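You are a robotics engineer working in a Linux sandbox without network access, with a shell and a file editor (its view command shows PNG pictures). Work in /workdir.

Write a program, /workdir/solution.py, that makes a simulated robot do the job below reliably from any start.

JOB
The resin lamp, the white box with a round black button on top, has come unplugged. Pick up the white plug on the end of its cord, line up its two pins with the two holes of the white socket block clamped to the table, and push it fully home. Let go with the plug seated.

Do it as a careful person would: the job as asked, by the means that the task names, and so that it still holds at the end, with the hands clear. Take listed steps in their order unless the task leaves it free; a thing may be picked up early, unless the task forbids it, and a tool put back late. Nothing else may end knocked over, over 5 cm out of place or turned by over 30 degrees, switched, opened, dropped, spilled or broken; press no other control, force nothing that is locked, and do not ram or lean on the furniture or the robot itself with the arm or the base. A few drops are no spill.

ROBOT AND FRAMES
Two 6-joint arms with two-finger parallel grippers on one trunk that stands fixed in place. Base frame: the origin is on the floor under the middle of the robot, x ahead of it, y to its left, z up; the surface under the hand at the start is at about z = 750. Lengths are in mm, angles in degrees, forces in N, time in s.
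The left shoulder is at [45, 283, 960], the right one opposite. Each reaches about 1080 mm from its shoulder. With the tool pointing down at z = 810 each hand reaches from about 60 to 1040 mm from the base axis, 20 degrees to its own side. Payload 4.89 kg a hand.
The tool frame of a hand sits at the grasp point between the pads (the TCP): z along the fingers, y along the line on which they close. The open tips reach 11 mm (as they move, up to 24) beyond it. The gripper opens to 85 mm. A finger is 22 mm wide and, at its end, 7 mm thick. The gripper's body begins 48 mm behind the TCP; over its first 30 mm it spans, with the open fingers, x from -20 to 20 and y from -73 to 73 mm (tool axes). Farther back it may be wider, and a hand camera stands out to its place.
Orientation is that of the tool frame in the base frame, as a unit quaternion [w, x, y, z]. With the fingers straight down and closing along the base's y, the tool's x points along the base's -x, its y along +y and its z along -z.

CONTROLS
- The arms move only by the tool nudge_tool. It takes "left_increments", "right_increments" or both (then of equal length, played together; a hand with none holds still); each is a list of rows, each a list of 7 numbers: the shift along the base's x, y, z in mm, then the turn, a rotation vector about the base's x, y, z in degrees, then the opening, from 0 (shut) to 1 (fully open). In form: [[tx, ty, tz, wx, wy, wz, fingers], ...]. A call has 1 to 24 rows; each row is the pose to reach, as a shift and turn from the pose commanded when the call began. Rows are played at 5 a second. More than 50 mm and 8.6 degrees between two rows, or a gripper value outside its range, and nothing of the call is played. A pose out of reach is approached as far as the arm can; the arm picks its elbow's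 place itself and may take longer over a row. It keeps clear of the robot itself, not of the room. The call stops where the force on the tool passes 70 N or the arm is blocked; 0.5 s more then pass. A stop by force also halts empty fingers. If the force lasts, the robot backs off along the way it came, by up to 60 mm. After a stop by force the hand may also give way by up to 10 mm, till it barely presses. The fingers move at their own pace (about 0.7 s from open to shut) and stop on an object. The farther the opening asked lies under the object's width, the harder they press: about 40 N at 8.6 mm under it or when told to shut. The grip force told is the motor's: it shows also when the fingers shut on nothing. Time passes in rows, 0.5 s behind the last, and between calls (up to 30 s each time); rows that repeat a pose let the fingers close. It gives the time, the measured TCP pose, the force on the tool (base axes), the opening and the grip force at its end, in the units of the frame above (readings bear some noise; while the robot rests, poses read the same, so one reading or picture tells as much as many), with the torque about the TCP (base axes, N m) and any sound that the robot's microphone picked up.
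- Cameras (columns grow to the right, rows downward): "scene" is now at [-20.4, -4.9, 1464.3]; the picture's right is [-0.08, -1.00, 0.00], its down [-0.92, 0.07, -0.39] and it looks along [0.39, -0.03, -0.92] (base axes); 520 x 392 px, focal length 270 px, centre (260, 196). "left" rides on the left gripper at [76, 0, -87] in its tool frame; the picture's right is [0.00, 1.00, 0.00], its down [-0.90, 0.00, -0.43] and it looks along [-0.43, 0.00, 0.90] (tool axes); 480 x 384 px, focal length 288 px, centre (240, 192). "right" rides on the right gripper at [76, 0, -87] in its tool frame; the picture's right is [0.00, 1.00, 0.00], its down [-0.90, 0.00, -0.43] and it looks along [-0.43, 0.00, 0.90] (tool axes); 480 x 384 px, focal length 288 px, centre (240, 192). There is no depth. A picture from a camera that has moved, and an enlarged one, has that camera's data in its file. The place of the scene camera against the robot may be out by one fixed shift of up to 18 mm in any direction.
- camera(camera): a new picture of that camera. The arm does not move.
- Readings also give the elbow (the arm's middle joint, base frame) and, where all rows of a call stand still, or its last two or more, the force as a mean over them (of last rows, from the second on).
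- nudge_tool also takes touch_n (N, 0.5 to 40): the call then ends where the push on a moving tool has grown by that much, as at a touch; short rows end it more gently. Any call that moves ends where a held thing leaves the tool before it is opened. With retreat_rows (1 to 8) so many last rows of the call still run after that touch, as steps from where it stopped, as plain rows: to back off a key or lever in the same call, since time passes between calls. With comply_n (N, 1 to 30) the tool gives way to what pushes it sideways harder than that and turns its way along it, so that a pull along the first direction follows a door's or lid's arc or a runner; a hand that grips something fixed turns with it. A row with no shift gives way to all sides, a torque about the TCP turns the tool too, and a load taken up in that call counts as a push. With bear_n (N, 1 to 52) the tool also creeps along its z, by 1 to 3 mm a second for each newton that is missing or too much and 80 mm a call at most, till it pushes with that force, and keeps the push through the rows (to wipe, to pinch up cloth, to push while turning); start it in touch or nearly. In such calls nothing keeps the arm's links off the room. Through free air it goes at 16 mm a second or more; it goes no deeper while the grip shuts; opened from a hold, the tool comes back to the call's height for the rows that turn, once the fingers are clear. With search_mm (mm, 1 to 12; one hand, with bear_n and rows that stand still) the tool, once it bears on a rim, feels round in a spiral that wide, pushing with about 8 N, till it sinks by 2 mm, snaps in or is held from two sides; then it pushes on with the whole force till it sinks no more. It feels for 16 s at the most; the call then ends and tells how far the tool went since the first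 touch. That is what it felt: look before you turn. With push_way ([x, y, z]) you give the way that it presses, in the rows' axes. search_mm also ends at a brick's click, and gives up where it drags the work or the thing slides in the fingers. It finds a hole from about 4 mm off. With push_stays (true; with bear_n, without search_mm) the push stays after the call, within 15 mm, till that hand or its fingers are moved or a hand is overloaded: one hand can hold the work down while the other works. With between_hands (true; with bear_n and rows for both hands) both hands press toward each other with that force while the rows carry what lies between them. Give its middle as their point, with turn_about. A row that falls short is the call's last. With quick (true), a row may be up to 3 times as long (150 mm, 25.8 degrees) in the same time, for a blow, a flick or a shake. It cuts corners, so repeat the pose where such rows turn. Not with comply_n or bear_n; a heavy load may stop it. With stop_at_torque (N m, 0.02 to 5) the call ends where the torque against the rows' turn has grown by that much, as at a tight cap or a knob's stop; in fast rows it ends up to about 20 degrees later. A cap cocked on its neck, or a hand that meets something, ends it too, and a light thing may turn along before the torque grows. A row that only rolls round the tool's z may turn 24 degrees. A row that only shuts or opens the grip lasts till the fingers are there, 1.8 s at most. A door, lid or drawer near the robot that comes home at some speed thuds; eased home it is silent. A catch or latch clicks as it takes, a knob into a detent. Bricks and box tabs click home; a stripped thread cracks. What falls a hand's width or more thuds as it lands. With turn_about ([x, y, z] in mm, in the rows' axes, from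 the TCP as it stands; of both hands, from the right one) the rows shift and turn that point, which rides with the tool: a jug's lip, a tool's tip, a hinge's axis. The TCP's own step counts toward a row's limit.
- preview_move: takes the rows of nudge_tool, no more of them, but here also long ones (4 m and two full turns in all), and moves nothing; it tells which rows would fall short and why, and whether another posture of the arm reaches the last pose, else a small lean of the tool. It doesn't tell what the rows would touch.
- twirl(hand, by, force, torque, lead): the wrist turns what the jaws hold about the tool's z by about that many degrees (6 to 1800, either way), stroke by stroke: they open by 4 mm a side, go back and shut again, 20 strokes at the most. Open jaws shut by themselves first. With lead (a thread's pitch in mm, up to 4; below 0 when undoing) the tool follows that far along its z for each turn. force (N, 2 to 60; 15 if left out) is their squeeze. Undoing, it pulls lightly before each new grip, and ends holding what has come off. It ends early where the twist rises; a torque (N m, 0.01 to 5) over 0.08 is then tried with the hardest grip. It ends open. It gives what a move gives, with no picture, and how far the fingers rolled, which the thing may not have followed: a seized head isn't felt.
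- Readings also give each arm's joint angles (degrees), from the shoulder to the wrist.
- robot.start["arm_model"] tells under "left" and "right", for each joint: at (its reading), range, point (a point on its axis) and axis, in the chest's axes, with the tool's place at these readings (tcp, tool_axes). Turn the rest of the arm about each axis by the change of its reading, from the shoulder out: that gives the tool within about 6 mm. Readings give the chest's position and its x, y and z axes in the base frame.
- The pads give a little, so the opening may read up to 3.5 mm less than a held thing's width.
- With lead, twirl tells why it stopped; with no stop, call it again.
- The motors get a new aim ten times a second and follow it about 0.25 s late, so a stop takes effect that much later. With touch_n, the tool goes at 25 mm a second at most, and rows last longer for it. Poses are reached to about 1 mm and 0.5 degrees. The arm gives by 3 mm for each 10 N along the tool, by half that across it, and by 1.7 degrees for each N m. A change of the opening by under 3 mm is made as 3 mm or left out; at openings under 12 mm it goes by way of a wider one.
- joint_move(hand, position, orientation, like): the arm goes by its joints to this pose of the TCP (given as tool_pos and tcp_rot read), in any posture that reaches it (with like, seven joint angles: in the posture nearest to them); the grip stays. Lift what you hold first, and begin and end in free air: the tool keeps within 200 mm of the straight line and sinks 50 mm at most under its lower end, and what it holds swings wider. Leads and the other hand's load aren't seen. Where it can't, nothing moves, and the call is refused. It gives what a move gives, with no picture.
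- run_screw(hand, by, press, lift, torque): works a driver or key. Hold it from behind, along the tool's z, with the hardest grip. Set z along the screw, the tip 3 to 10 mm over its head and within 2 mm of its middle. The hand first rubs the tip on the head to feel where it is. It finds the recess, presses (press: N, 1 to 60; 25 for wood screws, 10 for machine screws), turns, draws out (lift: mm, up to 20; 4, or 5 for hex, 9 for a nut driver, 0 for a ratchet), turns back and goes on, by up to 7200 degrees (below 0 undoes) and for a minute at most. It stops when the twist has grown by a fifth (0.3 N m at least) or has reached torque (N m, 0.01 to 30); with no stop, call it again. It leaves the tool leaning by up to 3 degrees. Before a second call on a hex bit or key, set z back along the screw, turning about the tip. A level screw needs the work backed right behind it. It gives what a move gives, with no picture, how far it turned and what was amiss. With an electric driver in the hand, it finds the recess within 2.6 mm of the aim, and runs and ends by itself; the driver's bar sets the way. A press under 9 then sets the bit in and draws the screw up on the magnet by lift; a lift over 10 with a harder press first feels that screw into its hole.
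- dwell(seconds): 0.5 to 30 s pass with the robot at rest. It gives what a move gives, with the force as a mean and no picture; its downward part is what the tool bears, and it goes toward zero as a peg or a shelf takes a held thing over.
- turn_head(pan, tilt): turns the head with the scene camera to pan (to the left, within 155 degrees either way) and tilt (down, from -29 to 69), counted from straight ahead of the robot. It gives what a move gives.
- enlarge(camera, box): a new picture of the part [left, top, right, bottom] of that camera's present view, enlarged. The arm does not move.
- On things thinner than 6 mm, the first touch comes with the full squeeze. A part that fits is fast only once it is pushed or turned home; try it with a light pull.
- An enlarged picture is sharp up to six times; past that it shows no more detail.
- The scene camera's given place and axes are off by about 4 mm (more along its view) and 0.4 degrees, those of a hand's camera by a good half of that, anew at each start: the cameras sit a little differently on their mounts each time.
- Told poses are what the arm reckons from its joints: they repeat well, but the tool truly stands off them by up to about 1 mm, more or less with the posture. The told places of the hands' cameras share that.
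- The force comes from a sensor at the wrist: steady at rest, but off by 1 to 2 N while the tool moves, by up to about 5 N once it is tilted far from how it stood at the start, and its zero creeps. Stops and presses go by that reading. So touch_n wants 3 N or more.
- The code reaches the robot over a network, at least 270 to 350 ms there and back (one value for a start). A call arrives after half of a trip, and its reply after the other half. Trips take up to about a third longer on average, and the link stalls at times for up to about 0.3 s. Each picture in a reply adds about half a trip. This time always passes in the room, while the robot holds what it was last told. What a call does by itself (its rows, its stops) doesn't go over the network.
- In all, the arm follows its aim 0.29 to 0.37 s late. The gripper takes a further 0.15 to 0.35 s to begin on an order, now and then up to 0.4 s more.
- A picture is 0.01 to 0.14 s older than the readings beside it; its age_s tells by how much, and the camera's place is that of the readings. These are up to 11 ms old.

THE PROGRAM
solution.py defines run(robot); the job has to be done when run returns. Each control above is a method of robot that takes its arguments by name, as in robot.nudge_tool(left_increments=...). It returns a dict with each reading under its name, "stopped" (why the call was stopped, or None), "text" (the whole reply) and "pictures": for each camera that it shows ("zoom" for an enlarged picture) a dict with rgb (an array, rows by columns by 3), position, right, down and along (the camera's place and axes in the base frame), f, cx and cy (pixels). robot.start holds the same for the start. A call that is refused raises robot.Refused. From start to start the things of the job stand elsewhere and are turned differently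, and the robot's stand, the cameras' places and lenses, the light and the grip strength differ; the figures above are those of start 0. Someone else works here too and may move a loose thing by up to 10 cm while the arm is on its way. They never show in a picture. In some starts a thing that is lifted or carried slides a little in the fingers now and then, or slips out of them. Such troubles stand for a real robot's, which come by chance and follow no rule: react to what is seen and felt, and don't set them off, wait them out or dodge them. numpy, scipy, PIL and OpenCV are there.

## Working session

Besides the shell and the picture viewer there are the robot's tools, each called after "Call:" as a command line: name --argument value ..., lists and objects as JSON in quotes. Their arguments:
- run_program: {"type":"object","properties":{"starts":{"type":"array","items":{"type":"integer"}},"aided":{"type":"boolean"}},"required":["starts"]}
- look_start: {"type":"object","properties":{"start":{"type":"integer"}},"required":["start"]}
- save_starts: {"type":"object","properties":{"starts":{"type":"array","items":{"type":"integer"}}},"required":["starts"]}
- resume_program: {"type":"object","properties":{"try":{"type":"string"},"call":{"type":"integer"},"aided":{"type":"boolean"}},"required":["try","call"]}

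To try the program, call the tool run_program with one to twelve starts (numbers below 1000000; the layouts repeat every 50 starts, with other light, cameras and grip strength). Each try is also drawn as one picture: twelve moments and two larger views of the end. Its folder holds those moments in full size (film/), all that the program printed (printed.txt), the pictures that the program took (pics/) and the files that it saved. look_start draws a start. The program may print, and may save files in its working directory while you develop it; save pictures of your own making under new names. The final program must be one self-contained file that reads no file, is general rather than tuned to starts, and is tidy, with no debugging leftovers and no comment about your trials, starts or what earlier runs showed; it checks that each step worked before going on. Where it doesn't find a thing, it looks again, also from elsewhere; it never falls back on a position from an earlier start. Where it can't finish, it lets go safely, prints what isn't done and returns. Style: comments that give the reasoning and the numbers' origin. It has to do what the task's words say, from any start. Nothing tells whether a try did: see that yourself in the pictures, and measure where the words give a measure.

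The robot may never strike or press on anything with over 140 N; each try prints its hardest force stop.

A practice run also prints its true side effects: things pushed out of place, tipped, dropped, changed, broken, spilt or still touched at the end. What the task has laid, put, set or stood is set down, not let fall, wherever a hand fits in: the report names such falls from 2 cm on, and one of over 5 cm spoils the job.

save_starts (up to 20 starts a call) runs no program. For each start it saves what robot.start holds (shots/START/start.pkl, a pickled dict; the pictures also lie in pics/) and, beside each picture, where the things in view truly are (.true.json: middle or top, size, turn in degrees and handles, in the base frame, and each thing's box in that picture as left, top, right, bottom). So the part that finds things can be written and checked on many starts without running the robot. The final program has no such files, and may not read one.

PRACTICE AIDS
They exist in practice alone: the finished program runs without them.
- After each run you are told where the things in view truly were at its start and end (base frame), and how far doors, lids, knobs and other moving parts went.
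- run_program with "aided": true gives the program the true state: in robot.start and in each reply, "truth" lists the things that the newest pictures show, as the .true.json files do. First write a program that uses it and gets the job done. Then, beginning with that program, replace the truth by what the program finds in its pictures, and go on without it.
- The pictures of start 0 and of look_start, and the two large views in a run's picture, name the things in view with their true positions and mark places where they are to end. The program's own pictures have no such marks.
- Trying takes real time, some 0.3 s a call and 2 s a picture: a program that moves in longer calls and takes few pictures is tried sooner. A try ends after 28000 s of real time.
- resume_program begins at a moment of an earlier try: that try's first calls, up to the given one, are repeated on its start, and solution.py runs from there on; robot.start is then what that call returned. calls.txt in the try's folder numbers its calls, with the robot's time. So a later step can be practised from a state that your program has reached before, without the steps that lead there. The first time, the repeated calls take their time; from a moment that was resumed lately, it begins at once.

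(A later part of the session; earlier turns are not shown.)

```bash
cd /workdir && cat src/i_job.py
```

```text
# ---------------------------------------------------------------- the job

SURVEY_HEIGHT = 205.0    # of the TCP over the table: above all that stands on the bench


class Job:
    def __init__(self, robot):
        self.robot = robot
        self.hand, self.observer = Hand(robot, "left"), Hand(robot, "right")
        self.socket, self.socket_views = None, []
        self.held = None                 # the plug's pose in the tool frame, while it is held
        self.watching = False            # whether the right hand is at its post beside the socket
        self.last_seen = []              # the plug's last known place, once there is one
        self.spot = None                 # where the plug can be set down
        self.stuck = False               # whether it is in the holes but won't go home
        self.failed = []                 # tool poses at which a pick went wrong

    # ------------------------------------------------------------ getting about

    def rise(self, hand, height=SURVEY_HEIGHT):
        if hand.pose.p[2] < TABLE_Z + height - 5:
            hand.move(hand.pose.moved((TABLE_Z + height - hand.pose.p[2]) * Z))

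    def travel(self, hand, target):
        """To a pose by way of the free air over the bench."""
        self.rise(hand)
        above = target.moved(max(TABLE_Z + SURVEY_HEIGHT - target.p[2], 0) * Z)
        return hand.move(above) and (above.p[2] == target.p[2] or hand.move(target, step=15, touch_n=6))

    def park_observer(self):
        """Out to the right, clear of the left arm and of the head's view."""
        if self.watching:
            self.rise(self.observer, 280)
        self.watching = False
        self.observer.move(Pose(self.observer.shoulder + [430, -170, 120], DOWN))

    def post_observer(self):
        """Put the right camera 330 mm beside the socket and 22 degrees up: it sees under the plug from there."""
        if not self.watching:
            along = turn(-22 * X) @ Y
            camera = Pose(self.socket.p + 20 * Z - 330 * along, np.stack([-X, np.cross(X, along), along], 1))
            self.watching = True
            if not self.travel(self.observer, camera @ self.observer.camera.inverse()):
                raise Trouble("the right hand did not get to where it sees the socket")

    def circle_round(self, point, reach, step):
        """Wide and close pictures of a point from four sides: the camera sits 76 mm off the tool's axis."""
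        hand = self.hand
        way = 1 if hand.angles(hand.pose)[2] < hand.facing(point) else -1
        wide, close = [], []
        for spin in range(-135, 136, step):
            axes = tool_axes((hand.facing(point) + way * spin) * Z)
            self.travel(hand, Pose(np.append(point[:2], TABLE_Z + SURVEY_HEIGHT), axes))
            wide.append(hand.wide_view())
            if spin % 90:
                close.append(hand.close_view(point, reach))
        return wide, close

    # ------------------------------------------------------------ finding things

    def measure_socket(self, guess):
        """Fit the socket and the left camera's mount together; whether that worked."""
        wide, close = self.circle_round(guess, 60, 90)
        faces = [face for face in (find_face(view, guess, 35) for view in close) if face]
        if not faces:
            return False
        # The socket is level. Its height and the camera's cannot be told apart, so the table's settles it.
        socket, support = fit(socket_outlines, short_end_forward(faces[0], wide), close, (5, 4, 2.5, 1.5, 0.8, 0.8),
                              [5, 5, 0.8, 0.01, 0.01, 5], [2, 2, 3.5, 0.25, 0.25, 0.25])
        if support < GOOD_SUPPORT:
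            self.hand.view.mount[:] = 0
            return False
        self.socket, self.socket_views = socket, wide
        return True

    def find_socket(self):
        for head in (None, (0, 60), (30, 60), (-30, 60), (0, 45)):
            if head:
                self.robot.turn_head(pan=head[0], tilt=head[1])
                self.travel(self.hand, Pose(self.hand.shoulder + [430, 200, 120], DOWN))
            scene = View(self.robot.camera(camera="scene")["pictures"]["scene"], np.zeros(6))
            for guess in socket_candidates(scene)[:3]:
                face = find_face(enlarged(self.robot, "scene", scene, guess, 90), guess, 50)
                if face and self.measure_socket(face.p):
                    return
        raise Trouble("the socket was not found")

    def likeliest_place(self, overview, rejected):
        """Look closely at each place where the plug may be; the one that looks most like it, or None."""
        line = np.arange(-30, 31, 2.5)
        # On the white block the plug makes no white lump of its own.
        on_block = self.socket(grid((-35, 15), (-22, 22), (20,)))
        best, best_support = None, 0.65
        for guess in (*self.last_seen, *plug_candidates(overview, self.socket), *on_block):
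            if (np.abs(overview.project(guess) - overview.centre) < overview.size / 2 - 15).all():
                body, support = find_body([self.hand.close_view(guess, 60)], guess + grid(line, line, (-10, 10)))
                if support > SURE_SUPPORT:
                    return body.p
                if support > best_support and all(np.linalg.norm(body.p - place) > 40 for place in rejected):
                    best, best_support = body.p, support
        return best

    def find_plug(self):
        """The plug's pose and the wide pictures of its surroundings."""
        hand = self.hand
        rejected = []
        # The lean turns the camera downward. The fingers hide the far side, so it stands well forward.
        lookouts = self.socket([(280, -60, 0), (120, -60, 0), (330, -200, 0), (200, 120, 0), (280, -60, 0)])
        for spot in (*(place + 120 * X for place in self.last_seen), *lookouts):
            self.travel(hand, Pose(np.append(spot[:2], TABLE_Z + 340), tool_axes(25 * Y)))
            overview = hand.wide_view()
            guess = self.likeliest_place(overview, rejected)
            if guess is not None:
                wide, close = self.circle_round(guess, 55, 45)
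                plug, support = find_plug(close, guess, self.socket.p[2] - FACE_HEIGHT)
                if support > GOOD_SUPPORT:
                    self.last_seen = [plug.p]
                    return plug, wide + [overview]
                rejected.append(guess)
        raise Trouble("the plug was not found")

    def side_view(self):
        """A close picture of the socket's face from the right, its camera set true on the ring."""
        view = self.observer.close_view(self.socket.p + 22 * Z, 48)
        view.hide(self.hand.pose, finger_boxes(self.hand.width))
        fit(socket_outlines, self.socket, [view], (6, 3, 1.5, 0.8), [0.01] * 6, [2, 2, 2, 0.25, 0.25, 0.25])
        return view

    def check_grip(self, grasp):
        """Measure anew how the plug sits in the fingers: it may slide, or turn between the pads."""
        hand = self.hand
        if hand.width < grasp.width - 6:
            self.held = None
            raise Trouble("the plug slipped out of the fingers")
        expected = hand.pose @ self.held
        views = [hand.close_view(expected([0, -6, -3]), 40)] + ([self.side_view()] if self.watching else [])

        def fitted(guess):
            return fit(outlines_with_pins, guess, views, (4, 3, 2, 1.2, 0.8), [3, 3, 3, 6, 6, 6])

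        plug, support = fitted(expected)
        if support < SURE_SUPPORT:
            # Flat pads let it shift only along their faces, and turn only about the line between them.
            line = np.arange(-14, 15, 2)
            centres = expected.p + grid(line, (0,), line) @ hand.pose.R.T
            turns = turn(grid(np.arange(-84, 85, 6)) * hand.pose.R[:, 1]) @ expected.R
            plug, support = best_of([(plug, support), *map(fitted, rough_poses(views, centres, turns, 4))])
        if support < 0.5:
            raise Trouble("the plug does not sit in the fingers as it should")
        self.held, self.last_seen = hand.pose.inverse() @ plug, [plug.p]
        return support

    # ------------------------------------------------------------ handling the plug

    def pick_up(self, plug, plan):
        hand, grasp = self.hand, plan.grasp
        hand.opening = grasp.opening
        if not self.travel(hand, plan.pick.moved(-60 * plan.pick.R[:, 2])):
            self.failed.append(plan.pick)
            raise Trouble("the hand did not get over the plug")
        # Someone may have moved the plug meanwhile.
        view = hand.close_view(plug.p, 45).hide(hand.pose, finger_boxes(hand.width))
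        seen, support = fit(plug_outlines, plug, [view], (3, 2, 1.2, 0.8), [1.5, 1.5, 0.5, 1, 1, 2])
        if support < 0.55 or seen.gap(plug)[0] > 4:
            raise Trouble("the plug is no longer where it was")
        pick = seen @ grasp.tool
        if not hand.move(pick, step=10, touch_n=6):
            self.failed.append(plan.pick)
            raise Trouble("the fingers met something on the way to the plug")
        hand.grip(0)
        if not -5 < hand.width - grasp.width < 7:
            self.failed.append(plan.pick)
            raise Trouble("the fingers did not close on the plug")
        self.held = hand.pose.inverse() @ seen
        self.check_grip(grasp)

    def bring(self, plug, grasp, most=10.0):
        """Move the held plug to a pose, its cord's end in a straight line, and check the grip."""
        target = plug @ self.held.inverse()
        arrived = self.hand.move(target, pivot=self.held(CORD_END), step=15, touch_n=most)
        self.check_grip(grasp)
        return arrived

    def carry(self, plan, planner):
        """Bring the plug near the holes. Where it is held back, measure the grip and go on from there."""
        hover = plan.goal.moved((EASY_DEPTH + HOVER) * Z)
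        # A free cord may drag the lamp along; a caught one is stiff, and takes a firmer pull to bend.
        for number, force in enumerate((14, 14, 20, 20) if planner.caught else (7, 7, 7, 10)):
            if all(self.bring(pose, plan.grasp, force) for pose in planner.route(self.held, hover, 15 * number)):
                break
        else:
            raise Trouble("the cord or something else held the plug back")
        self.post_observer()
        self.check_grip(plan.grasp)

    def line_up(self, plan):
        """Move the pins over the holes till both cameras agree that they are there."""
        hover = plan.goal.moved((EASY_DEPTH + HOVER) * Z)
        for _ in range(5):
            self.bring(hover, plan.grasp, 14)
            plug = self.hand.pose @ self.held
            if np.linalg.norm((plug(PIN_MIDDLE) - hover(PIN_MIDDLE))[:2]) < 0.8 and plug.gap(hover)[1] < 2:
                return

    def gap_under(self, plug):
        """How far the plug's body is from the face; infinite unless its pins are in the holes."""
        tips, middle = self.socket.inverse()(plug([PIN_MIDDLE, -BODY[2] * Z]))
        return middle[2] if tips[2] < -2.5 and np.linalg.norm(tips[:2]) < 4 else np.inf

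    def push(self, force, **options):
        self.hand.play([self.hand.pose] * 8, bear_n=force, push_way=[0, 0, -1], **options)

    def insert(self, plan):
        """Feel the pins into the holes, and push as far as this grasp allows."""
        hand = self.hand
        for _ in range(3):
            self.line_up(plan)
            hand.move(hand.pose.moved(-(HOVER + EASY_DEPTH) * Z), step=2, touch_n=7)
            if self.gap_under(hand.pose @ self.held) == np.inf:
                self.push(15, search_mm=4)
            self.check_grip(plan.grasp)
            if self.gap_under(hand.pose @ self.held) < np.inf:
                return self.push(40)
            hand.move(hand.pose.moved(HOVER * Z))
        raise Trouble("the pins did not go into the holes")

    def let_go(self, opening):
        """Open the fingers and draw them back along their length."""
        hand = self.hand
        hand.grip(opening)
        self.held = None
        hand.move(hand.pose.moved(-45 * hand.pose.R[:, 2]), step=15)

    def set_down(self):
        """Take the held plug to the free spot, lower it till it stands on something, and let go."""
        hand = self.hand
        points = hand.pose(self.held(PLUG_POINTS))
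        across = (self.spot - points.mean(0)) * (X + Y)
        if np.linalg.norm(across) > 15:
            lifted = hand.pose.moved(max(self.socket.p[2] + 8 - points[:, 2].min(), 0) * Z)
            if hand.move(lifted, step=15, touch_n=20):
                hand.move(lifted.moved(across), step=15, touch_n=10)
        drop = hand.pose(self.held(PLUG_POINTS))[:, 2].min() - (self.socket.p[2] - FACE_HEIGHT)
        hand.move(hand.pose.moved(-(drop + 2) * Z), step=5, touch_n=5)
        self.let_go(hand.width + 16)

    def seen_gap(self, goal):
        """Look from the side at the plug in the socket, with the left hand off it."""
        self.post_observer()
        views = [self.side_view(), self.hand.close_view(goal.p, 45).hide(self.hand.pose, finger_boxes(self.hand.width))]
        plug, support = max((fit(plug_outlines, goal.moved(z * Z), views, (3, 2, 1.2, 0.8), [1, 1, 3, 3, 3, 2])
                             for z in (0, 4, 8, 12, 16)), key=lambda f: f[1])
        return self.gap_under(plug) if support > 0.55 else np.inf

    def press_home(self, gap):
        """Push on the plug's back with the shut finger tips."""
        hand = self.hand
        top = self.socket((gap + 2 * BODY[2] + tip_reach(0)) * Z)
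        axes = tool_axes((-180 if hand.angles(hand.pose)[2] < -90 else 0) * Z)
        hand.opening = 0
        hand.move(Pose(top + 25 * Z, axes))
        hand.move(Pose(top - 4 * Z, axes), step=3, touch_n=5)
        self.push(42)
        hand.move(Pose(top + 50 * Z, axes), step=15)
        hand.grip(60)

    def settle(self, plug):
        """With the fingers off the plug, look whether it is home, and press on it if it isn't."""
        for presses in range(3):
            gap = self.seen_gap(plug_over(self.socket, -np.sign(plug.R[:, 1] @ self.socket.R[:, 0]), 0))
            if gap == np.inf:
                raise Trouble("the plug did not stay in the socket")
            if gap < 1.2:
                return
            if presses < 2:
                self.press_home(gap)
        self.stuck = True
        raise Trouble("the plug did not go fully home")

    def attempt(self):
        """One go from looking for the plug to letting go of it; whether it is then home."""
        plug, views = self.find_plug()
        in_socket = self.gap_under(plug) < np.inf
        if self.stuck or not in_socket:
            cord = follow_cord(views + self.socket_views, self.socket, plug)
            planner = Planner(self.hand, self.socket, plug, cord, Room(views, self.socket, plug, cord))
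            plan, self.spot = planner.plan(self.failed), planner.spot
            self.pick_up(plug, plan)
            self.stuck = False
            if in_socket:
                self.bring(plug.moved((PIN_LENGTH + HOVER) * Z), plan.grasp, 30)
            if not plan.seat:
                self.bring(plug.moved(25 * Z), plan.grasp)
                self.bring(plan.goal.moved(25 * Z), plan.grasp)
                self.set_down()
                return False
            self.carry(plan, planner)
            self.insert(plan)
            self.let_go(plan.grasp.opening)
            plug = plan.goal
        self.settle(plug)
        return True

    def back_off(self):
        """Leave the plug standing somewhere, and take both hands away."""
        hand = self.hand
        if self.held is not None:
            self.set_down()
        elif hand.pose.p[2] < TABLE_Z + 130:
            self.let_go(max(hand.opening, hand.width + 12))
        self.rise(hand)
        self.park_observer()

    def do(self):
        self.park_observer()
        self.find_socket()
        for _ in range(6):
            try:
                if self.attempt():
                    return
            except Trouble as trouble:
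                print(f"Starting over: {trouble}.")
            self.back_off()
            self.hand.opening = 85
        raise Trouble("all attempts are used up")


def run(robot):
    job = Job(robot)
    try:
        job.do()
        print("The plug is home.")
    except (Trouble, robot.Refused) as trouble:
        print(f"The plug is not in the socket: {trouble}.")
    job.back_off()
```

```bash
cd /workdir && cat src/e_cord.py src/f_room.py src/g_hand.py
```

```text
# ---------------------------------------------------------------- the cord

CORD_RADIUS = 3.5
CORD_STEP = 6.0


def cord_likeness(views, socket, points, ways):
    """From 0 to 1: how well the views show a white line through each point along its way."""
    likeness, looks = [], 0
    for view in views:
        pixels = view.project(points)
        across = unit(view.project(points + ways) - pixels)[:, ::-1] * [1, -1] * view.scale(points)[:, None]
        offsets = CORD_RADIUS * np.array([-1.7, -0.5, 0, 0.5, 1.7])
        white = sample(view.log, pixels[:, None] + offsets[:, None] * across[:, None]).min(2)
        sight = unit(view.camera.p - points)
        shown = view.shows(pixels, 6) & (clearance(socket, points + grid((12, 24, 36))[:, None] * sight).min(0) > 0)
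        likeness.append(shown * np.clip((white[:, 1:4].mean(1) - white[:, ::4].max(1)) / 0.25, 0, 1))
        looks = looks + shown
    # The best view is left out: alone it would agree with every point on its ray.
    return (np.sum(likeness, 0) - np.max(likeness, 0)) / np.maximum(looks - 1, 2)


def follow_cord(views, socket, plug):
    """Points along the cord from the plug on, as far as it shows (a beam search in space)."""
    bends = np.concatenate([np.zeros((1, 3)), circle(0.25, 6), circle(0.55, 12)])
    paths, ways, scores = plug(CORD_END)[None, None], -plug.R[None, :, 1], np.zeros(1)
    best, best_score = paths[0], 0.0
    for _ in range(60):
        side = unit(np.cross(ways, Z + 0.01 * X))
        ways = unit(ways[:, None] + bends[:, :1] * side[:, None]
                    + bends[:, 1:2] * np.cross(ways, side)[:, None]).reshape(-1, 3)
        paths = np.repeat(paths, len(bends), 0)
        ends = paths[:, -1] + CORD_STEP * ways
        # A step pays if a quarter of the views agree; bends and climbs cost a little.
        scores = ((scores[:, None] - 0.7 * (bends ** 2).sum(1)).ravel() - 0.3 * ways[:, 2] ** 2
                  + cord_likeness(views, socket, ends, ways) - 0.25)
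        scores[(clearance(socket, ends) < 0) | (ends[:, 2] > socket.p[2] + 40)] = -np.inf
        # The search must not turn round and run back along the same stretch.
        scores[(np.linalg.norm((paths[:, :-4] - ends[:, None])[..., :2], axis=2) < 10).any(1)] = -np.inf
        order = np.argsort(-scores)
        _, first = np.unique((ends[order] / 2.5).round(), axis=0, return_index=True)
        keep = order[np.sort(first)[:120]]
        paths, ways, scores = np.concatenate([paths, ends[:, None]], 1)[keep], ways[keep], scores[keep]
        if scores[0] > best_score:
            best, best_score = paths[0], scores[0]
        elif scores[0] < best_score - 3:
            break
    # Where it dives under the block, the search may jump to the piece that comes out again.
    local = socket.inverse()(best)
    at_foot = (box_distance(local, *SOCKET_BOXES[1]) < 7) & (local[:, 2] < 12 - FACE_HEIGHT)
    return best[:np.argmax(at_foot) + 1] if at_foot.any() else best

# ---------------------------------------------------------------- the hand and the room round it

def tip_reach(width):
    """How far the finger tips reach beyond the TCP: 11 mm open, 24.5 shut, on an arc between."""
    return 24.5 - 13.3 * (width / 85) ** 2.7


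def finger_boxes(width):
    """Both fingers in the tool frame, measured in side views: pad, its back, knuckle, links."""
    y, tip = width / 2, tip_reach(width)
    right = np.array([((-11, y, tip - 38), (11, y + 7, tip)),
                      ((-7.5, y + 7, tip - 44), (7.5, y + 13.5, tip - 6)),
                      ((-15, y - 4, tip - 58), (15, y + 33, tip - 43)),
                      ((-18, y / 2, -55), (18, min(y + 40, 75), tip - 58)),
                      ((-18, 10, -90), (18, 72, -55))])
    left = right.copy()
    left[:, :, 1] = -right[:, ::-1, 1]
    return [*right, *left]


HAND_BOXES = (((-18, -42, -97), (18, 42, -48)),          # palm
              ((58, -13, -112), (96, 13, -76)),          # camera
              ((-56, -15, -120), (-33, 15, -80)),        # cable box
              ((-42, -42, -200), (42, 42, -97)))         # body and wrist


@functools.lru_cache(maxsize=None)
def hand_points(width):
    """Points on the hand, dense on the fingers, which come closest to things."""
    boxes = [(box, 4 if box[1][2] > 0 else 7) for box in finger_boxes(width)]
    return np.concatenate([box_points(*box, step) for box, step in boxes + [(box, 12) for box in HAND_BOXES]])


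def agreement(views, centre, reach, step):
    """For each point of a level square: how well the views agree on the pattern there, up to 1."""
    total = squares = looks = 0
    for view in views:
        plan, shown, _ = view.plan(view.log, centre, reach, step)
        pattern = plan - cv2.GaussianBlur(plan, (0, 0), 1.6)
        contrast = np.sqrt(cv2.blur((pattern ** 2).sum(2), (5, 5)) + (0.5 * view.grain) ** 2 + 0.01 ** 2)
        shown = cv2.erode(shown.astype(np.uint8), np.ones((7, 7), np.uint8))
        pattern *= (shown / contrast)[..., None]
        total, squares, looks = total + pattern, squares + pattern ** 2, looks + shown
    # The mean correlation of all pairs of views; fewer than four views count for less.
    return cv2.blur((total ** 2 - squares).sum(2), (5, 5)) / np.maximum(looks * (looks - 1.0), 10)


class Room:
    """What stands round the plug, other than its cord and the socket block.

    Pictures from several places agree on an edge only at its true height. All
    under such an edge is taken as solid.
    """

    REACH, STEP = 150.0, 2.0

    def __init__(self, views, socket, plug, cord):
        line = np.arange(-self.REACH, self.REACH + 1, self.STEP)
        levels = np.arange(0, 170, 2 * self.STEP)
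        middle = np.append(plug.p[:2], socket.p[2] - FACE_HEIGHT)
        score = np.array([agreement(views, middle + z * Z, self.REACH, self.STEP) for z in levels])
        heights = levels[score.argmax(0)]
        tops = (middle + grid(line, line, (0,))).reshape(*heights.shape, 3) + heights[..., None] * Z
        # Bright things smear out by about 12 mm. Specks of a few cells are chance matches.
        known = np.min([KDTree(cord).query(tops)[0] - CORD_RADIUS, clearance(socket, tops),
                        box_distance(plug.inverse()(tops), *PLUG_BOX)], 0)
        found = (score.max(0) > 0.45) & (known > 12) & (np.abs(tops - middle)[..., :2].max(2) < self.REACH - 9)
        patches = ndimage.label(found, np.ones((3, 3)))[0]
        found &= np.bincount(patches.ravel())[patches] >= 8
        self.tops = tops[found]
        self.corner, self.cell = middle - self.REACH * (X + Y), self.STEP * np.array([1, 1, 2])
        solid = levels <= np.where(found, heights, 0)[..., None]
        self.distances = ndimage.distance_transform_edt(~solid, self.cell)

    def clearance(self, points):
        return ndimage.map_coordinates(self.distances, ((points - self.corner) / self.cell).T, order=0, cval=60)


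# ---------------------------------------------------------------- moving and looking

WRIST_RANGE = 166.0      # the last joint turns 175 degrees either way from the arm's heading


class Trouble(Exception):
    """A step did not work out; the text says which."""


def tool_axes(angles):
    """The tool's axes from its lean (x and y of a rotation vector) and its spin about the vertical."""
    return turn(angles * (X + Y)) @ turn(angles * Z) @ DOWN


def enlarged(robot, camera, view, point, reach):
    """A close picture of all within reach of a point; view is the camera as it stands."""
    half = np.clip(reach * view.scale(point) / view.size[1], 1 / 12, 0.5) * view.size    # sharp up to six times
    low = np.clip(view.project(point) - half, 0, view.size - 2 * half)
    box = [int(round(edge)) for edge in (*low, *(low + 2 * half))]
    return View(robot.enlarge(camera=camera, box=box)["pictures"]["zoom"], view.mount)


class Hand:
    """One arm with its gripper and its camera."""

    def __init__(self, robot, side):
        self.robot, self.side = robot, side
        self.shoulder = np.array([45.0, 283.0 if side == "left" else -283.0, 960.0])
        self.read(robot.start)
        self.opening = self.width
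        self.view = View(robot.start["pictures"][side], np.zeros(6))
        self.camera = self.pose.inverse() @ self.view.told

    def read(self, reply):
        w, x, y, z = reply[self.side + "_tcp_rot"]
        self.pose = Pose(np.array(reply[self.side + "_tool_pos"], float),
                         Rotation.from_quat([x, y, z, w]).as_matrix())
        self.force = np.array(reply[self.side + "_ft_force"], float)
        self.width = reply[self.side + "_gripper_width"]
        self.stopped, self.text = reply["stopped"], reply["text"]

    def facing(self, point):
        return heading(point - self.shoulder)

    def angles(self, pose):
        """The inverse of tool_axes, with the spin counted the way that the wrist can turn."""
        down = pose.R[:, 2]
        lean = unit(np.cross(down, Z)) * np.degrees(np.arccos(np.clip(-down[2], -1, 1)))
        spin = heading((turn(-lean) @ pose.R @ DOWN)[:, 0])
        return lean + (self.facing(pose.p) + wrap(spin - self.facing(pose.p))) * Z

    def can_spin_to(self, pose):
        return abs(self.angles(pose)[2] - self.facing(pose.p)) < WRIST_RANGE

    def line(self, start, end, pivot=np.zeros(3), step=40.0):
        """Poses after start up to end; the tool's point pivot goes straight. Steps stay within a row's limits."""
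        first, last = self.angles(start), self.angles(end)
        way = end(pivot) - start(pivot)
        count = int(max(np.linalg.norm(way) / step, np.abs(last - first)[2] / 7.5 + np.hypot(*(last - first)[:2]) / 7.5)) + 1
        poses = []
        for share in np.arange(1, count + 1) / count:
            axes = tool_axes(first + share * (last - first))
            poses.append(Pose(start(pivot) + share * way - axes @ pivot, axes))
        return poses

    def play(self, poses, **options):
        """One call through these poses. Rows count from the measured pose, so errors don't add up."""
        rows = [[*map(float, pose.p - self.pose.p), *map(float, turn_vector(pose.R @ self.pose.R.T)),
                 min(self.opening / 85, 1.0)] for pose in poses]
        self.read(self.robot.nudge_tool(**{self.side + "_increments": rows}, **options))

    def move(self, target, pivot=np.zeros(3), step=40.0, **options):
        """Go straight to a pose, and tell whether the tool got there."""
        poses = self.line(self.pose, target, pivot, step)
        for first in range(0, len(poses), 21):       # 21 rows turn by less than half a turn
            rows = poses[first:first + 21]
            self.play(rows + rows[-1:], **options)   # the repeated row lets the arm catch up
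            if self.stopped:
                return False
        distance, angle = self.pose.gap(target)
        return distance < 5 and angle < 3

    def grip(self, opening):
        self.opening = opening
        self.play([self.pose])

    def wide_view(self):
        picture = self.robot.camera(camera=self.side)["pictures"][self.side]
        return View(picture, self.view.mount).hide(self.pose, finger_boxes(self.width))

    def close_view(self, point, reach):
        self.view.told = self.pose @ self.camera
        return enlarged(self.robot, self.side, self.view, point, reach)
```

```bash
cd /workdir && cat src/h_plan.py; cat dev/trace.py; cat dev/t_grip.py; cat dev/replay.py; cat br.sh build.sh
```

```text
# ---------------------------------------------------------------- choosing a grasp

# tool: the tool's pose in the plug's frame; width: of what the pads hold; opening: on the way in.
Grasp = namedtuple("Grasp", "tool width opening cost")
# pick: the tool's pose; goal: where the plug is to go; seat: whether that is the socket.
Plan = namedtuple("Plan", "grasp pick goal seat")

HOVER = 4.0              # the pins' tips over the face before they go in
EASY_DEPTH = 12.0        # so far the pins go in with a light push
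MOST_LEAN = 42.0         # beyond this the knuckles come lower than the finger tips


def holds():
    """Ways to hold the body: the width held, the point between the tips, the turn from upright, the cost."""
    # Across the two flat sides.
    for shift, pitch, depth in grid((0, -7, 7), np.arange(-180, 180, 10), (6, 1)):
        axes = turn(pitch * X) @ turn(90 * Z)
        cost = abs(shift) + 0.2 * min(abs(pitch), 60) + 3 * (6 - depth)
        yield 2 * BODY[0], shift * Y - depth * axes[:, 2], axes, cost
    # Across front and back, 1 mm clear of the sleeve: for a plug that lies on its side or close to something.
    for side, tilt in grid((1, -1), np.arange(-30, 211, 15)):
        axes = turn(side * tilt * Y)
        depth = 8 - tilt / 3 * (0 < tilt < 45)       # keeps the pad's corner over the body's underside
        beside = side * np.sign(90 - tilt) * (SLEEVE_RADIUS + 12) * axes[:, 0] - depth * axes[:, 2]
        over = (SLEEVE_RADIUS + 1) * axes[:, 2]
        yield 2 * BODY[1], CORD_END * Z + (over if abs(tilt - 90) <= 45 else beside), axes, 8 + 0.3 * min(abs(tilt), 60)


def grasps():
    """Each hold with the hand either way round, and opened amply or barely."""
    for (width, tips, axes, cost), spin, (room, more) in itertools.product(
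            holds(), (0, 180), ((22, 0), (14, 4), (8, 12))):
        tool = Pose(tips + tip_reach(width) * axes[:, 2], axes @ turn(spin * Z) @ DOWN)
        yield Grasp(tool, width, width + room, cost + more)


def plug_over(socket, cord_side, gap):
    """The plug lined up with the holes, its cord toward cord_side * x, its body this far over the face."""
    return socket @ Pose((BODY[2] + gap) * Z, turn(90 * cord_side * Z))


def lean_of(pose):
    return np.degrees(np.arccos(np.clip(-pose.R[2, 2], -1, 1)))


class Planner:
    """Chooses how to take the plug and which way round to put it in."""

    def __init__(self, hand, socket, plug, cord, room):
        self.hand, self.socket, self.plug, self.cord, self.room = hand, socket, plug, cord, room
        # The whole cord is 310 mm long. If much less shows, it is caught under the block.
        self.caught = len(cord) * CORD_STEP < 220
        # How far the cord leaves the plug to the left of the straight way to its other end.
        bearings = np.degrees(np.unwrap(np.arctan2(*(cord - plug.p).T[1::-1])))
        self.bulge = bearings[0] - bearings[-1]
        self.spot = self.free_spot()

    def turning_cost(self, pick, place, goal):
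        """A free cord is to leave the plug within a right angle of the way to the lamp.

        With more it has to double back: it then tugs at the lamp and may get under
        the plug. Beyond a half turn it is wound into a loop.
        """
        spin = self.hand.angles(place)[2] - self.hand.angles(pick)[2]
        swing = wrap(heading(self.cord[-1] - goal.p) - heading(self.cord[-1] - self.plug.p))
        wound = abs(self.bulge + spin - swing)
        return 0.1 * abs(spin) if self.caught else 0.02 * abs(spin) + 70 * (wound > 90) + 150 * (wound > 180)

    def picking_cost(self, grasp, pick):
        """Grows as the hand comes near things; infinite where it would meet the table or the block."""
        shut, open_ = pick(hand_points(grasp.width)), pick(hand_points(grasp.opening))
        points = np.concatenate([shut, open_, open_ - 20 * pick.R[:, 2]])
        gap = clearance(self.socket, points).min()
        if gap < 2:
            return np.inf
        near = self.room.clearance(points)
        cord = pick.inverse()(self.cord[2:])
        on_cord = sum((box_distance(cord, *box) < CORD_RADIUS).sum() for box in finger_boxes(grasp.opening))
        return 3 * max(7 - gap, 0) + 4 * max(12 - near.min(), 0) + 8 * np.sqrt((near < 3).sum()) + 8 * on_cord

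    def seating_options(self, grasp, pick):
        """The ways round that the plug can go into the socket from this grasp, each with its cost."""
        for cord_side in (1,) if self.caught else (1, -1):
            goal = plug_over(self.socket, cord_side, PIN_LENGTH - EASY_DEPTH)
            place = goal @ grasp.tool
            # A lean to the right would bring the hand between the plug and the other hand's camera.
            if lean_of(place) < 31 and place.R[1, 2] < 0.27 and self.hand.can_spin_to(place):
                yield 0.5 * lean_of(place) + self.turning_cost(pick, place, goal), goal, True

    def free_spot(self):
        """A place on the table near the plug, with room round it and within a caught cord's reach."""
        line = np.arange(-100, 101, 10)
        spots = self.plug.p * (X + Y) + grid(line, line, (self.socket.p[2] - FACE_HEIGHT + 5,))
        local = self.socket.inverse()(spots)
        room = np.min([box_distance(local, *SOCKET_BOXES[1]), self.room.clearance(spots), local[:, 0]], 0)
        stretch = np.maximum(np.linalg.norm(spots - self.cord[-1], axis=1) - 60, 0) * self.caught
        return spots[np.argmax(np.minimum(room, 60) - stretch - 0.2 * np.linalg.norm(spots - self.plug.p, axis=1))]

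    def righting_options(self, grasp, pick):
        """The plug set down at the free spot, as upright as this grasp allows and with a free cord unwound."""
        righting = unit(np.cross(self.plug.R[:, 2], Z)) * np.degrees(np.arccos(self.plug.R[2, 2]))
        spin = 0 if self.caught else np.clip(-self.bulge, -120, 120)
        if abs(self.hand.angles(pick)[2] + spin - self.hand.facing(self.spot)) > WRIST_RANGE - 20:
            return
        for share in np.linspace(1, 0.2, 9):
            axes = turn(spin * Z) @ turn(share * righting) @ self.plug.R
            goal = Pose(self.spot - (PLUG_POINTS @ axes[2]).min() * Z, axes)
            if lean_of(goal @ grasp.tool) < MOST_LEAN:
                yield 150 + (1 - share) * np.linalg.norm(righting), goal, False
                return

    def plan(self, failed):
        """The cheapest plan whose pick is unlike the tool poses that failed before."""
        options = []
        for grasp in grasps():
            pick = self.plug @ grasp.tool
            if lean_of(pick) < MOST_LEAN and self.hand.can_spin_to(pick):
                cost = grasp.cost + 0.3 * lean_of(pick) + sum(
                    40 * (distance < 15 and angle < 15) for distance, angle in map(pick.gap, failed))
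                options += [(cost + more, Plan(grasp, pick, goal, seat)) for more, goal, seat in
                            (*self.seating_options(grasp, pick), *self.righting_options(grasp, pick))]
        best, best_cost = None, np.inf
        for cost, plan in sorted(options, key=lambda option: option[0]):
            if cost >= best_cost:
                break
            cost += self.picking_cost(plan.grasp, plan.pick)
            if cost < best_cost and clearance(self.socket, (plan.goal @ plan.grasp.tool)(hand_points(plan.grasp.opening))).min() > 1:
                best, best_cost = plan, cost
        if best is None:
            raise Trouble("there is no room for the fingers round the plug")
        return best

    def sweeps_clear(self, start, end, held):
        """Whether the held plug and the hand pass the table and the block between two poses of the plug."""
        points = np.concatenate([held(PLUG_POINTS), hand_points(self.hand.width)])
        tools = self.hand.line(start @ held.inverse(), end @ held.inverse(), held(CORD_END), 6)
        # What is closer than 3 mm to begin with must just not come closer still.
        least = np.minimum(clearance(self.socket, (start @ held.inverse())(points)) - 0.5, 3)
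        return all((clearance(self.socket, tool(points)) > least).all() for tool in tools)

    def route(self, held, hover, higher):
        """The plug's poses on its way to the holes. The cord must not get tight or lie over the face."""
        plug = self.hand.pose @ held

        def level_with(pose, other):
            return pose.moved((other(PLUG_POINTS)[:, 2].min() - pose(PLUG_POINTS)[:, 2].min()) * Z)

        if not self.caught:
            # Turn the plug in the air beside the block, where the cord can swing round, then come in with
            # the cord trailing. Stay high enough to lift it off the block and to pass over what is on the way.
            behind = -hover.R[:, 1]
            aside = 90 * behind if behind @ self.socket.R[:, 0] > 0 else 30 * unit((self.cord[-1] - hover.p) * (X + Y))
            tops = self.room.tops
            in_way = KDTree(np.linspace(plug.p, hover.p + aside, 30)[:, :2]).query(tops[:, :2])[0] < 40
            height = np.clip(tops[in_way, 2].max(initial=0) + 10 - self.socket.p[2], 35, 65)
            stage = hover.moved(aside + (height + higher) * Z)
            return level_with(plug, stage), stage, hover.moved(6 * Z)
        # Little cord is free. So stay low, and keep the cord's end over the place where it comes out.
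        stage = hover.moved(26 * self.socket.R[:, 0] + 2 * Z)
        line = np.arange(-48, 49, 8)
        tools = [self.hand.pose] + self.hand.line(self.hand.pose, stage @ held.inverse())
        lifted = [level_with(tool @ held, stage) for tool in tools[:len(tools) // 2:2]]
        ways = [pose.moved((stage(CORD_END) - pose(CORD_END)) * (X + Y) + shift)
                for pose in lifted for shift in grid(line, line, (0,))]
        # The stiff cord runs straight on for a little way from the sleeve.
        ways.sort(key=lambda way: np.linalg.norm(way(CORD_END - 12 * Y) - stage(CORD_END) * (X + Y) - TABLE_Z * Z))
        return next((way for way in ways if self.sweeps_clear(plug, way, held) and self.sweeps_clear(way, stage, held)),
                    lifted[0]), stage


# ================= DEV TRACE (not part of the final program)
import pickle, time
np.set_printoptions(precision=1, suppress=True, linewidth=200)
_log = open('trace.txt', 'w'); _replies = []; _state = {'clock': 0, 'truth': None}
def LOG(*a): print('%6.1f' % _state['clock'], *a, file=_log, flush=True)
def PZ(p): return f"{p.p} hd{heading(p.R[:,0]):.1f} z{(p.R[:2,2]*57.3)}"
class _Robot:
    def __init__(s, r): s.r = r; s.start = r.start; s.Refused = r.Refused; _replies.append(('start', {}, s.strip(r.start)))
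    def strip(s, r):
        r = dict(r)
        if 'pictures' in r: r['pictures'] = {k: {**v, 'rgb': cv2.imencode('.png', v['rgb'])[1]} for k, v in r['pictures'].items()}
        return r
    def __getattr__(s, name):
        def call(**kw):
            r = getattr(s.r, name)(**kw); _replies.append((name, kw, s.strip(r))); _state['clock'] = r.get('clock', _state['clock'])
            if name == 'nudge_tool':
                h = 'left' if 'left_increments' in kw else 'right'
                extra = [l for l in r['text'].split('\n') if not l.startswith(('left_', 'right_', 'chest', 'head', 'clock', 'stopped', 'left joints', 'right joints', 'stops so far'))]
                o = {k: v for k, v in kw.items() if 'incr' not in k}
                if o or r['stopped'] or extra or r[h + '_gripper_force'] > 5:
                    LOG(f'  #{len(_replies)-1}', h[0], len(kw[h + '_increments']), o, r[h + '_tool_pos'], 'F', r[h + '_ft_force'], 'T', r[h + '_wrist_torque'], 'w', r[h + '_gripper_width'], r[h + '_gripper_force'], (r['stopped'] or '')[:90], extra or '')
            return r
        return call
def _wrap(cls, name, after):
    f = getattr(cls, name) if cls else globals()[name]
    def g(*a, **k):
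        r = f(*a, **k); after(r, *a); return r
    g.__name__ = name
    setattr(cls, name, g) if cls else globals().__setitem__(name, g)
_wrap(Job, 'measure_socket', lambda r, j, g: LOG('socket', r, j.socket and PZ(j.socket), 'mount', j.hand.view.mount.round(2)))
_wrap(None, 'find_plug', lambda r, v, g, z: LOG('find_plug', g, PZ(r[0]), round(r[1], 2)))
_wrap(None, 'find_body', lambda r, v, c: LOG('look', r[0].p.round(), round(r[1], 2)) if len(v) == 1 else None)
_wrap(Planner, 'plan', lambda p, s, f: LOG('plan caught', s.caught, len(s.cord) * 6, 'bulge', round(s.bulge), 'w', p.grasp.width, p.grasp.opening, 'cost', p.grasp.cost, round(s.picking_cost(p.grasp, p.pick), 1), 'tips', p.grasp.tool(tip_reach(p.grasp.width) * Z), 'pick', s.hand.angles(p.pick), 'place', s.hand.angles(p.goal @ p.grasp.tool), 'cord', round(heading(-p.goal.R[:, 1])), p.seat))
def _grip(r, j, g):
    r = r or 0; d = g.tool @ j.held; P = j.hand.pose @ j.held
    LOG('grip', round(r, 2), 'slid', d.p, turn_vector(d.R), 'tips', j.socket.inverse()(P(PIN_MIDDLE)), 'tilt', P.R[:2, 2] * 57.3, 'hd', round(heading(P.R[:, 0]), 1), 'side' if j.watching else '')
_wrap(Job, 'check_grip', _grip)
_wrap(Job, 'seen_gap', lambda r, *a: LOG('seen_gap', round(r, 2)))
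_wrap(Hand, 'move', lambda r, h, t, *a: None if r else LOG('  move fell short', h.side, np.array(h.pose.gap(t))))
_fit = fit
def fit(o, pose, views, reaches, *a):
    r = _fit(o, pose, views, reaches, *a)
    if len(views) == 1 and o in (plug_outlines, socket_outlines): LOG('  fit', o.__name__, round(r[1], 2), r[0].p - pose.p, views[0].mount if o is socket_outlines else '')
    return r
_run = run
def print(*a, **k):
    import builtins
    if 'file' not in k: LOG('PRINT', *a)
    builtins.print(*a, **k)
def run(robot):
    try: _run(_Robot(robot))
    finally:
        LOG('cpu', round(time.process_time())); pickle.dump(_replies, open('replies.pkl', 'wb'))
"""python dev/t_grip.py folder n n ..: draws the n-th check_grip results of a replay"""
exec(open('dev/replay.py').read())
want=[int(a) for a in sys.argv[2:]]; ims=[]; n=[0]; last=[None]
_fit=fit
def fit(o,p,views,*a):
    if o is outlines_with_pins: last[0]=views
    return _fit(o,p,views,*a)
_cg=Job.check_grip
def cg(j,g):
    r=_cg(j,g); P=j.hand.pose@j.held; d=g.tool@j.held
    print(n[0],round(r,2),d.p,turn_vector(d.R),'tips',j.socket.inverse()(P(PIN_MIDDLE)),[round(_fit(outlines_with_pins,P,[v],(0.8,),[.01]*6)[1],2) for v in last[0]])
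    if n[0] in want:
        for v in last[0]: ims.append(draw_plug(v,P,1,outlines_with_pins))
    n[0]+=1; return r
Job.check_grip=cg
try: Job(Fake('runs/'+sys.argv[1])).do()
except End: pass
if ims: show(ims,2)
"""Replays a recorded try through the current source until the calls differ; keeps the objects in G."""
exec(open('dev/common.py').read())
class End(BaseException): pass
class Fake:
    class Refused(Exception): pass
    def __init__(s,folder,stop=10**6):
        s.L=pickle.load(open(folder+'/replies.pkl','rb')); s.i=0; s.stop=stop; s.start=s.load(s.L[0][2])
    def load(s,r):
        r=dict(r)
        if 'pictures' in r: r['pictures']={k:{**v,'rgb':cv2.imdecode(v['rgb'],1)} for k,v in r['pictures'].items()}
        return r
    def __getattr__(s,name):
        def call(**kw):
            s.i+=1
            if s.i>=len(s.L) or s.i>s.stop or s.L[s.i][0]!=name: raise End()
            return s.load(s.L[s.i][2])
        return call
def surveyed(folder):
    """(job, plug, wide views) after the first survey"""
    j=Job(Fake(folder)); j.park_observer(); j.find_socket(); plug,views=j.find_plug(); return j,plug,views
def room_picture(room,S,pose):
    H=np.zeros((151,151)); c=((room.tops-room.corner)[:,:2]/2).round().astype(int); H[c[:,0],c[:,1]]=room.tops[:,2]
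    h=cv2.applyColorMap(np.clip((H-750)/150*255,0,255).astype(np.uint8),cv2.COLORMAP_JET)[:,:,::-1].copy(); h[H==0]=0
    h=cv2.resize(h,None,fx=3,fy=3,interpolation=cv2.INTER_NEAREST)
    for P in (pose(PLUG_POINTS),S(box_points(*SOCKET_BOXES[1],8)),S(box_points((30,-335,0),(170,-165,0.1),200))):
        c=((P-room.corner)[:,:2]/2*3).round().astype(np.int32)[:,::-1].copy(); cv2.polylines(h,[cv2.convexHull(c)],True,(255,255,255))
    return h
#!/bin/sh
# ./br.sh run_number: brief trace of all tries of a run
for d in runs/$1_start*; do echo "== $d"; grep "look\|find_plug\|plan \|stopped in\|heard\|seen_gap\|PRINT\|grip 0\.[0-6]" $d/trace.txt | sed -e 's/stopped in row \([0-9]*\) (left hand): /STOP\1 /; s/the force on the tool changed.*/touch/; s/, / /g; s/  */ /g; s/ T \[[^]]*\]//; s/find_plug \[[^]]*\]/found/; s/.push_way.: \[0 0 -1\]//' | head -${2:-16} | cut -c1-170; done
#!/bin/sh
# ./build.sh        -> final program;  ./build.sh dev/trace.py -> with the development trace
cd /workdir && cat src/*.py "$@" > solution.py && python -m py_compile solution.py && wc -l solution.py
```

```bash
cd /workdir && cat dev/common.py; python dev/t_grip.py 014_start18 0 1 3 4; cp pics/a.png pics/b.png; python dev/t_grip.py 014_start5 0 3 4 5; ./br.sh 014
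```

```text
import pickle,json,time,glob,sys
exec(''.join(open(f).read() for f in sorted(glob.glob('src/*.py'))))
np.set_printoptions(precision=2,suppress=True,linewidth=170)
def draw_plug(v,pose,fx=1,outl=None):
    im=cv2.resize(v.rgb,None,fx=fx,fy=fx,interpolation=cv2.INTER_CUBIC)
    for o in (outl or plug_outlines)(v,pose):
        for q in v.project(pose(o.points)): cv2.circle(im,tuple(int(a) for a in np.round(((q+.5)*fx-.5)*16)),20,(255,0,0),-1,cv2.LINE_AA,4)
    if outl is None:
      for q in v.project(pose(np.concatenate(PINS)[::6])): cv2.circle(im,tuple(int(a) for a in np.round(q*fx)),2,(0,255,0),-1)
    return im
def show(ims,cols,name='pics/a.png',fx=1):
    ims=[cv2.resize(i,ims[0].shape[1::-1]) for i in ims]
    while len(ims)%cols: ims.append(ims[0]*0)
    M=np.vstack([np.hstack(ims[i:i+cols]) for i in range(0,len(ims),cols)])
    cv2.imwrite(name,cv2.resize(M,None,fx=fx,fy=fx,interpolation=cv2.INTER_AREA)[:,:,::-1])
def survey(s):
    L=pickle.load(open(f'runs/007_start{s}/log.pkl','rb'))
    T={t['name']:t for t in L[0]['truth']}; m=np.zeros(6)
    zz=[View(r['pictures']['zoom'],m) for r in L[1:] if 'zoom' in r['pictures']]
    full=[View(r['pictures']['left'],m) for r in L[1:] if 'left' in r['pictures']]
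    for v in full: v.hide(v.told@Pose(np.array([76,0,-85.5]),np.array([[0,1,0],[-.903,0,-.43],[-.43,0,.903]]).T).inverse(),finger_boxes(85))
    S=np.array(T['socket']['centre'])+[0,0,11]
    P,sup=fit(socket_outlines,Pose(S,np.eye(3)),zz[5:],[5,4,2.5,1.5,.8,.8],[5,5,1.5,.01,.01,5],[1.5]*3+[.2]*3)
    return L,T,zz,full,P
def unpack(d):
    p,R=d['told']; v=View(dict(rgb=cv2.imdecode(d['png'],1),position=p,right=R[:,0],down=R[:,1],along=R[:,2],f=d['f'],cx=d['centre'][0]+.5,cy=d['centre'][1]+.5),d['mount'])
    v.unhidden=cv2.imdecode(d['unhidden'],0); return v
def frozen(k):
    d=pickle.load(open(f'surv/{k}.pkl','rb')); return Pose(*d['socket']),Pose(*d['plug']),d['cord'],[unpack(v) for v in d['views']],[unpack(v) for v in d['sviews']]
class Arm(Hand):
    def __init__(s): s.shoulder=np.array([45.,283,960])
0 0.8 [ 0.04 -0.04 -0.15] [-0.   -0.7   0.15] tips [ 81.85  62.87 -42.87] [0.79]
1 0.79 [ 0.24 -0.16 -1.07] [ 0.04 -1.69  0.11] tips [81.95 62.62 38.79] [0.79]
2 0.78 [ 0.97  0.1  -0.57] [-0.16 -1.29 -0.86] tips [89.31 -0.18 40.41] [0.76]
3 0.77 [ 1.32  0.35 -0.23] [-0.5  -1.44 -1.08] tips [0.52 0.57 9.56] [0.77]
4 0.67 [ 5.5   0.04 -6.02] [ -0.25 -63.6   -0.38] tips [ 0.28 31.98 20.32] [0.6, 0.76]
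5 0.83 [ 1.92 -0.37 -0.23] [-0.21  0.01 -0.75] tips [  0.17 -15.49  16.75] [0.82, 0.86]
6 0.74 [ 1.16 -0.24 -0.77] [-0.76  1.97 -0.6 ] tips [ 0.48 -2.39  4.03] [0.65, 0.89]
7 0.76 [ 0.81  0.23 -0.45] [-0.58  2.32 -0.7 ] tips [-0.6   0.38  3.44] [0.69, 0.86]
8 0.71 [ 0.41  0.02 -0.36] [ 0.08  2.9  -0.28] tips [-0.43 -1.6  -6.28] [0.63, 0.82]
0 0.86 [-0.2  -0.44 -0.73] [ 1.69 -0.79  0.16] tips [ 63.77 -82.16 -42.32] [0.87]
1 0.92 [-0.37 -0.31 -1.29] [1.04 0.98 0.05] tips [ 64.18 -80.8   38.68] [0.93]
2 0.96 [-1.17  0.52 -1.71] [ 0.38  0.08 -1.08] tips [89.22  0.17 38.83] [0.96]
3 0.92 [-1.3   0.72 -1.96] [-0.08  0.07 -1.42] tips [ 0.22  0.19 10.3 ] [0.92]
4 0.73 [-1.36  0.44 -1.91] [1.42 2.04 0.03] tips [-0.27 -0.96 10.38] [0.85, 0.59]
5 0.82 [-0.47  0.54 -2.39] [ 0.38 -0.24 -0.7 ] tips [0.61 1.22 2.92] [0.9, 0.73]
6 0.72 [-1.14  0.93 -1.76] [ 1.21  2.42 -0.24] tips [-0.82 -2.43  4.93] [0.8, 0.59]
7 0.8 [-1.03  0.65 -1.82] [ 1.26  2.3  -0.21] tips [0.26 0.18 3.77] [0.91, 0.63]
8 0.69 [-2.3   0.17 -0.68] [ 1.71  6.99 -0.07] tips [ -0.72  -4.51 -12.57] [0.63, 0.78]
9 0.73 [-1.02  0.65 -1.84] [1.39 1.85 0.02] tips [-0.34  4.06  4.85] [0.86, 0.57]
10 0.77 [-0.05  0.59 -2.68] [-0.13 -1.17 -0.93] tips [1.4  2.4  2.91] [0.83, 0.72]
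11 0.72 [ 0.3   0.5  -3.21] [-0.31 -2.45 -0.83] tips [0.02 0.76 4.14] [0.86, 0.54]
12 0.71 [-1.91  0.48 -0.92] [ 1.03  5.95 -0.33] tips [ -0.67  -3.74 -10.19] [0.73, 0.66]
== runs/014_start10
 30.5 look [534. 42. 781.] 0.99
 55.9 found [533.2 41.7 780.9] hd-164.7 z[ 1. -0.1] 0.95
 55.9 plan caught False 312 bulge -118 w 40.0 62.0 cost 12.5 0.0 tips [16. 0. -5.4] pick [ 4.1 -13.5 -164.7] place [-15. 0. 89.9] cord 0 True
 110.2 #58 l 10 {'touch_n': 7} [304.6 79.6 836.5] F [-0.9 0.1 -1.3] w 40.0 44.9 STOP9 touch
 113.7 #61 l 8 {'bear_n': 40 } [305.0 80.0 823.9] F [-7.6 6.6 39.1] w 40.0 44.8 ['heard: snap']
 118.6 seen_gap -0.04
 118.6 PRINT The plug is home.
== runs/014_start18
 35.7 look [338. 174. 782.] 0.99
 62.5 found [338.2 174.2 780.7] hd-99.6 z[ 0.5 -0. ] 0.97
 62.5 plan caught False 318 bulge -97 w 40.0 62.0 cost 8.0 0.0 tips [-17.4 0. -6. ] pick [ 0. 0.5 -99.6] place [ 0. -0. 90.] cord 0 True
 113.3 grip 0.67 slid [ 5.5 0. -6. ] [ -0.2 -63.6 -0.4] tips [ 0.3 32. 20.3] tilt [ 0.6 -50.8] hd 90.1 side
 127.5 #64 l 10 {'touch_n': 7} [255.4 91.2 834.3] F [0.1 -2.6 -1.7] w 40.0 35.7 STOP9 touch
 136.1 seen_gap 4.58
 144.1 #73 l 11 {'touch_n': 5} [255.9 111.0 844.9] F [-0.3 -0.5 1.9] w 0.0 28.7 STOP11 touch
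 146.8 #74 l 8 {'bear_n': 42 } [255.6 111.9 840.7] F [-7.0 9.5 42.7] w 0.0 26.6 ['heard: snap']
 150.9 seen_gap -0.3
 150.9 PRINT The plug is home.
== runs/014_start24
 34.4 look [587. 266. 770.] 0.58
 34.4 look [ 492. -163. 781.] 0.88
 64.1 found [ 491. -163.1 779.2] hd-33.9 z[12.2 17.7] 0.92
 64.1 plan caught False 306 bulge 78 w 36.0 50.0 cost 4.0 0.0 tips [ 0. 0. -6.] pick [ -18.1 12.5 -123.9] place [-0. -0. -0.1] cord 0 True
 122.8 #58 l 10 {'touch_n': 7} [255.4 59.6 836.0] F [1.3 1.7 0.2] w 36.0 39.6 STOP9 touch
 126.6 #61 l 8 {'bear_n': 40 } [255.4 59.8 822.7] F [-6.0 8.8 38.7] w 36.0 40.0 ['heard: snap']
 132.3 seen_gap -0.48
 132.3 PRINT The plug is home.
== runs/014_start5
 31.3 look [354. 27. 776.] 0.99
 57.2 found [352.7 27.4 775.8] hd-91.6 z[-32.2 0.9] 0.97
 57.2 plan caught False 318 bulge -109 w 40.0 48.0 cost 24.5 19.0 tips [18.9 0. -1.2] pick [-16.8 -33. -96.2] place [15. -0. 89.9] cord 0 True
 118.6 #64 l 10 {'touch_n': 7} [305.9 122.5 845.7] F [-1.8 -1.4 0.3] w 40.0 42.8 STOP5 touch
 123.2 #65 l 8 {'bear_n': 15  'search_mm': 4} [304.4 122.8 833.0] F [-0.5 -1.4 0.2] w 40.0 43.5 STOP8 it sank and bears again or is held from two sides; the comm ['the le
 123.2 grip 0.69 slid [-2.3 0.2 -0.7] [ 1.7 7. -0.1] tips [ -0.7 -4.5 -12.6] tilt [0.2 5.6] hd 90.6 side
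 137.0 #78 l 10 {'touch_n': 7} [305.9 124.0 845.5] F [-0.3 -0.6 -0.1] w 40.0 43.2 STOP6 touch
 140.2 #79 l 8 {'bear_n': 15  'search_mm': 4} [305.7 124.6 835.0] F [-0.7 -0.8 2.0] w 40.0 43.5 STOP8 it sank and bears again or is held from two sides; the comm ['the le
 148.5 seen_gap 4.93
 156.8 #88 l 11 {'touch_n': 5} [305.8 109.5 844.9] F [0.2 -0.1 0.8] w 0.0 35.3 STOP11 touch
 159.3 #89 l 8 {'bear_n': 42 } [306.2 108.6 840.8] F [-8.8 1.9 39.5] w 0.0 33.8 ['heard: snap']
 163.3 seen_gap -0.41
 163.3 PRINT The plug is home.
```

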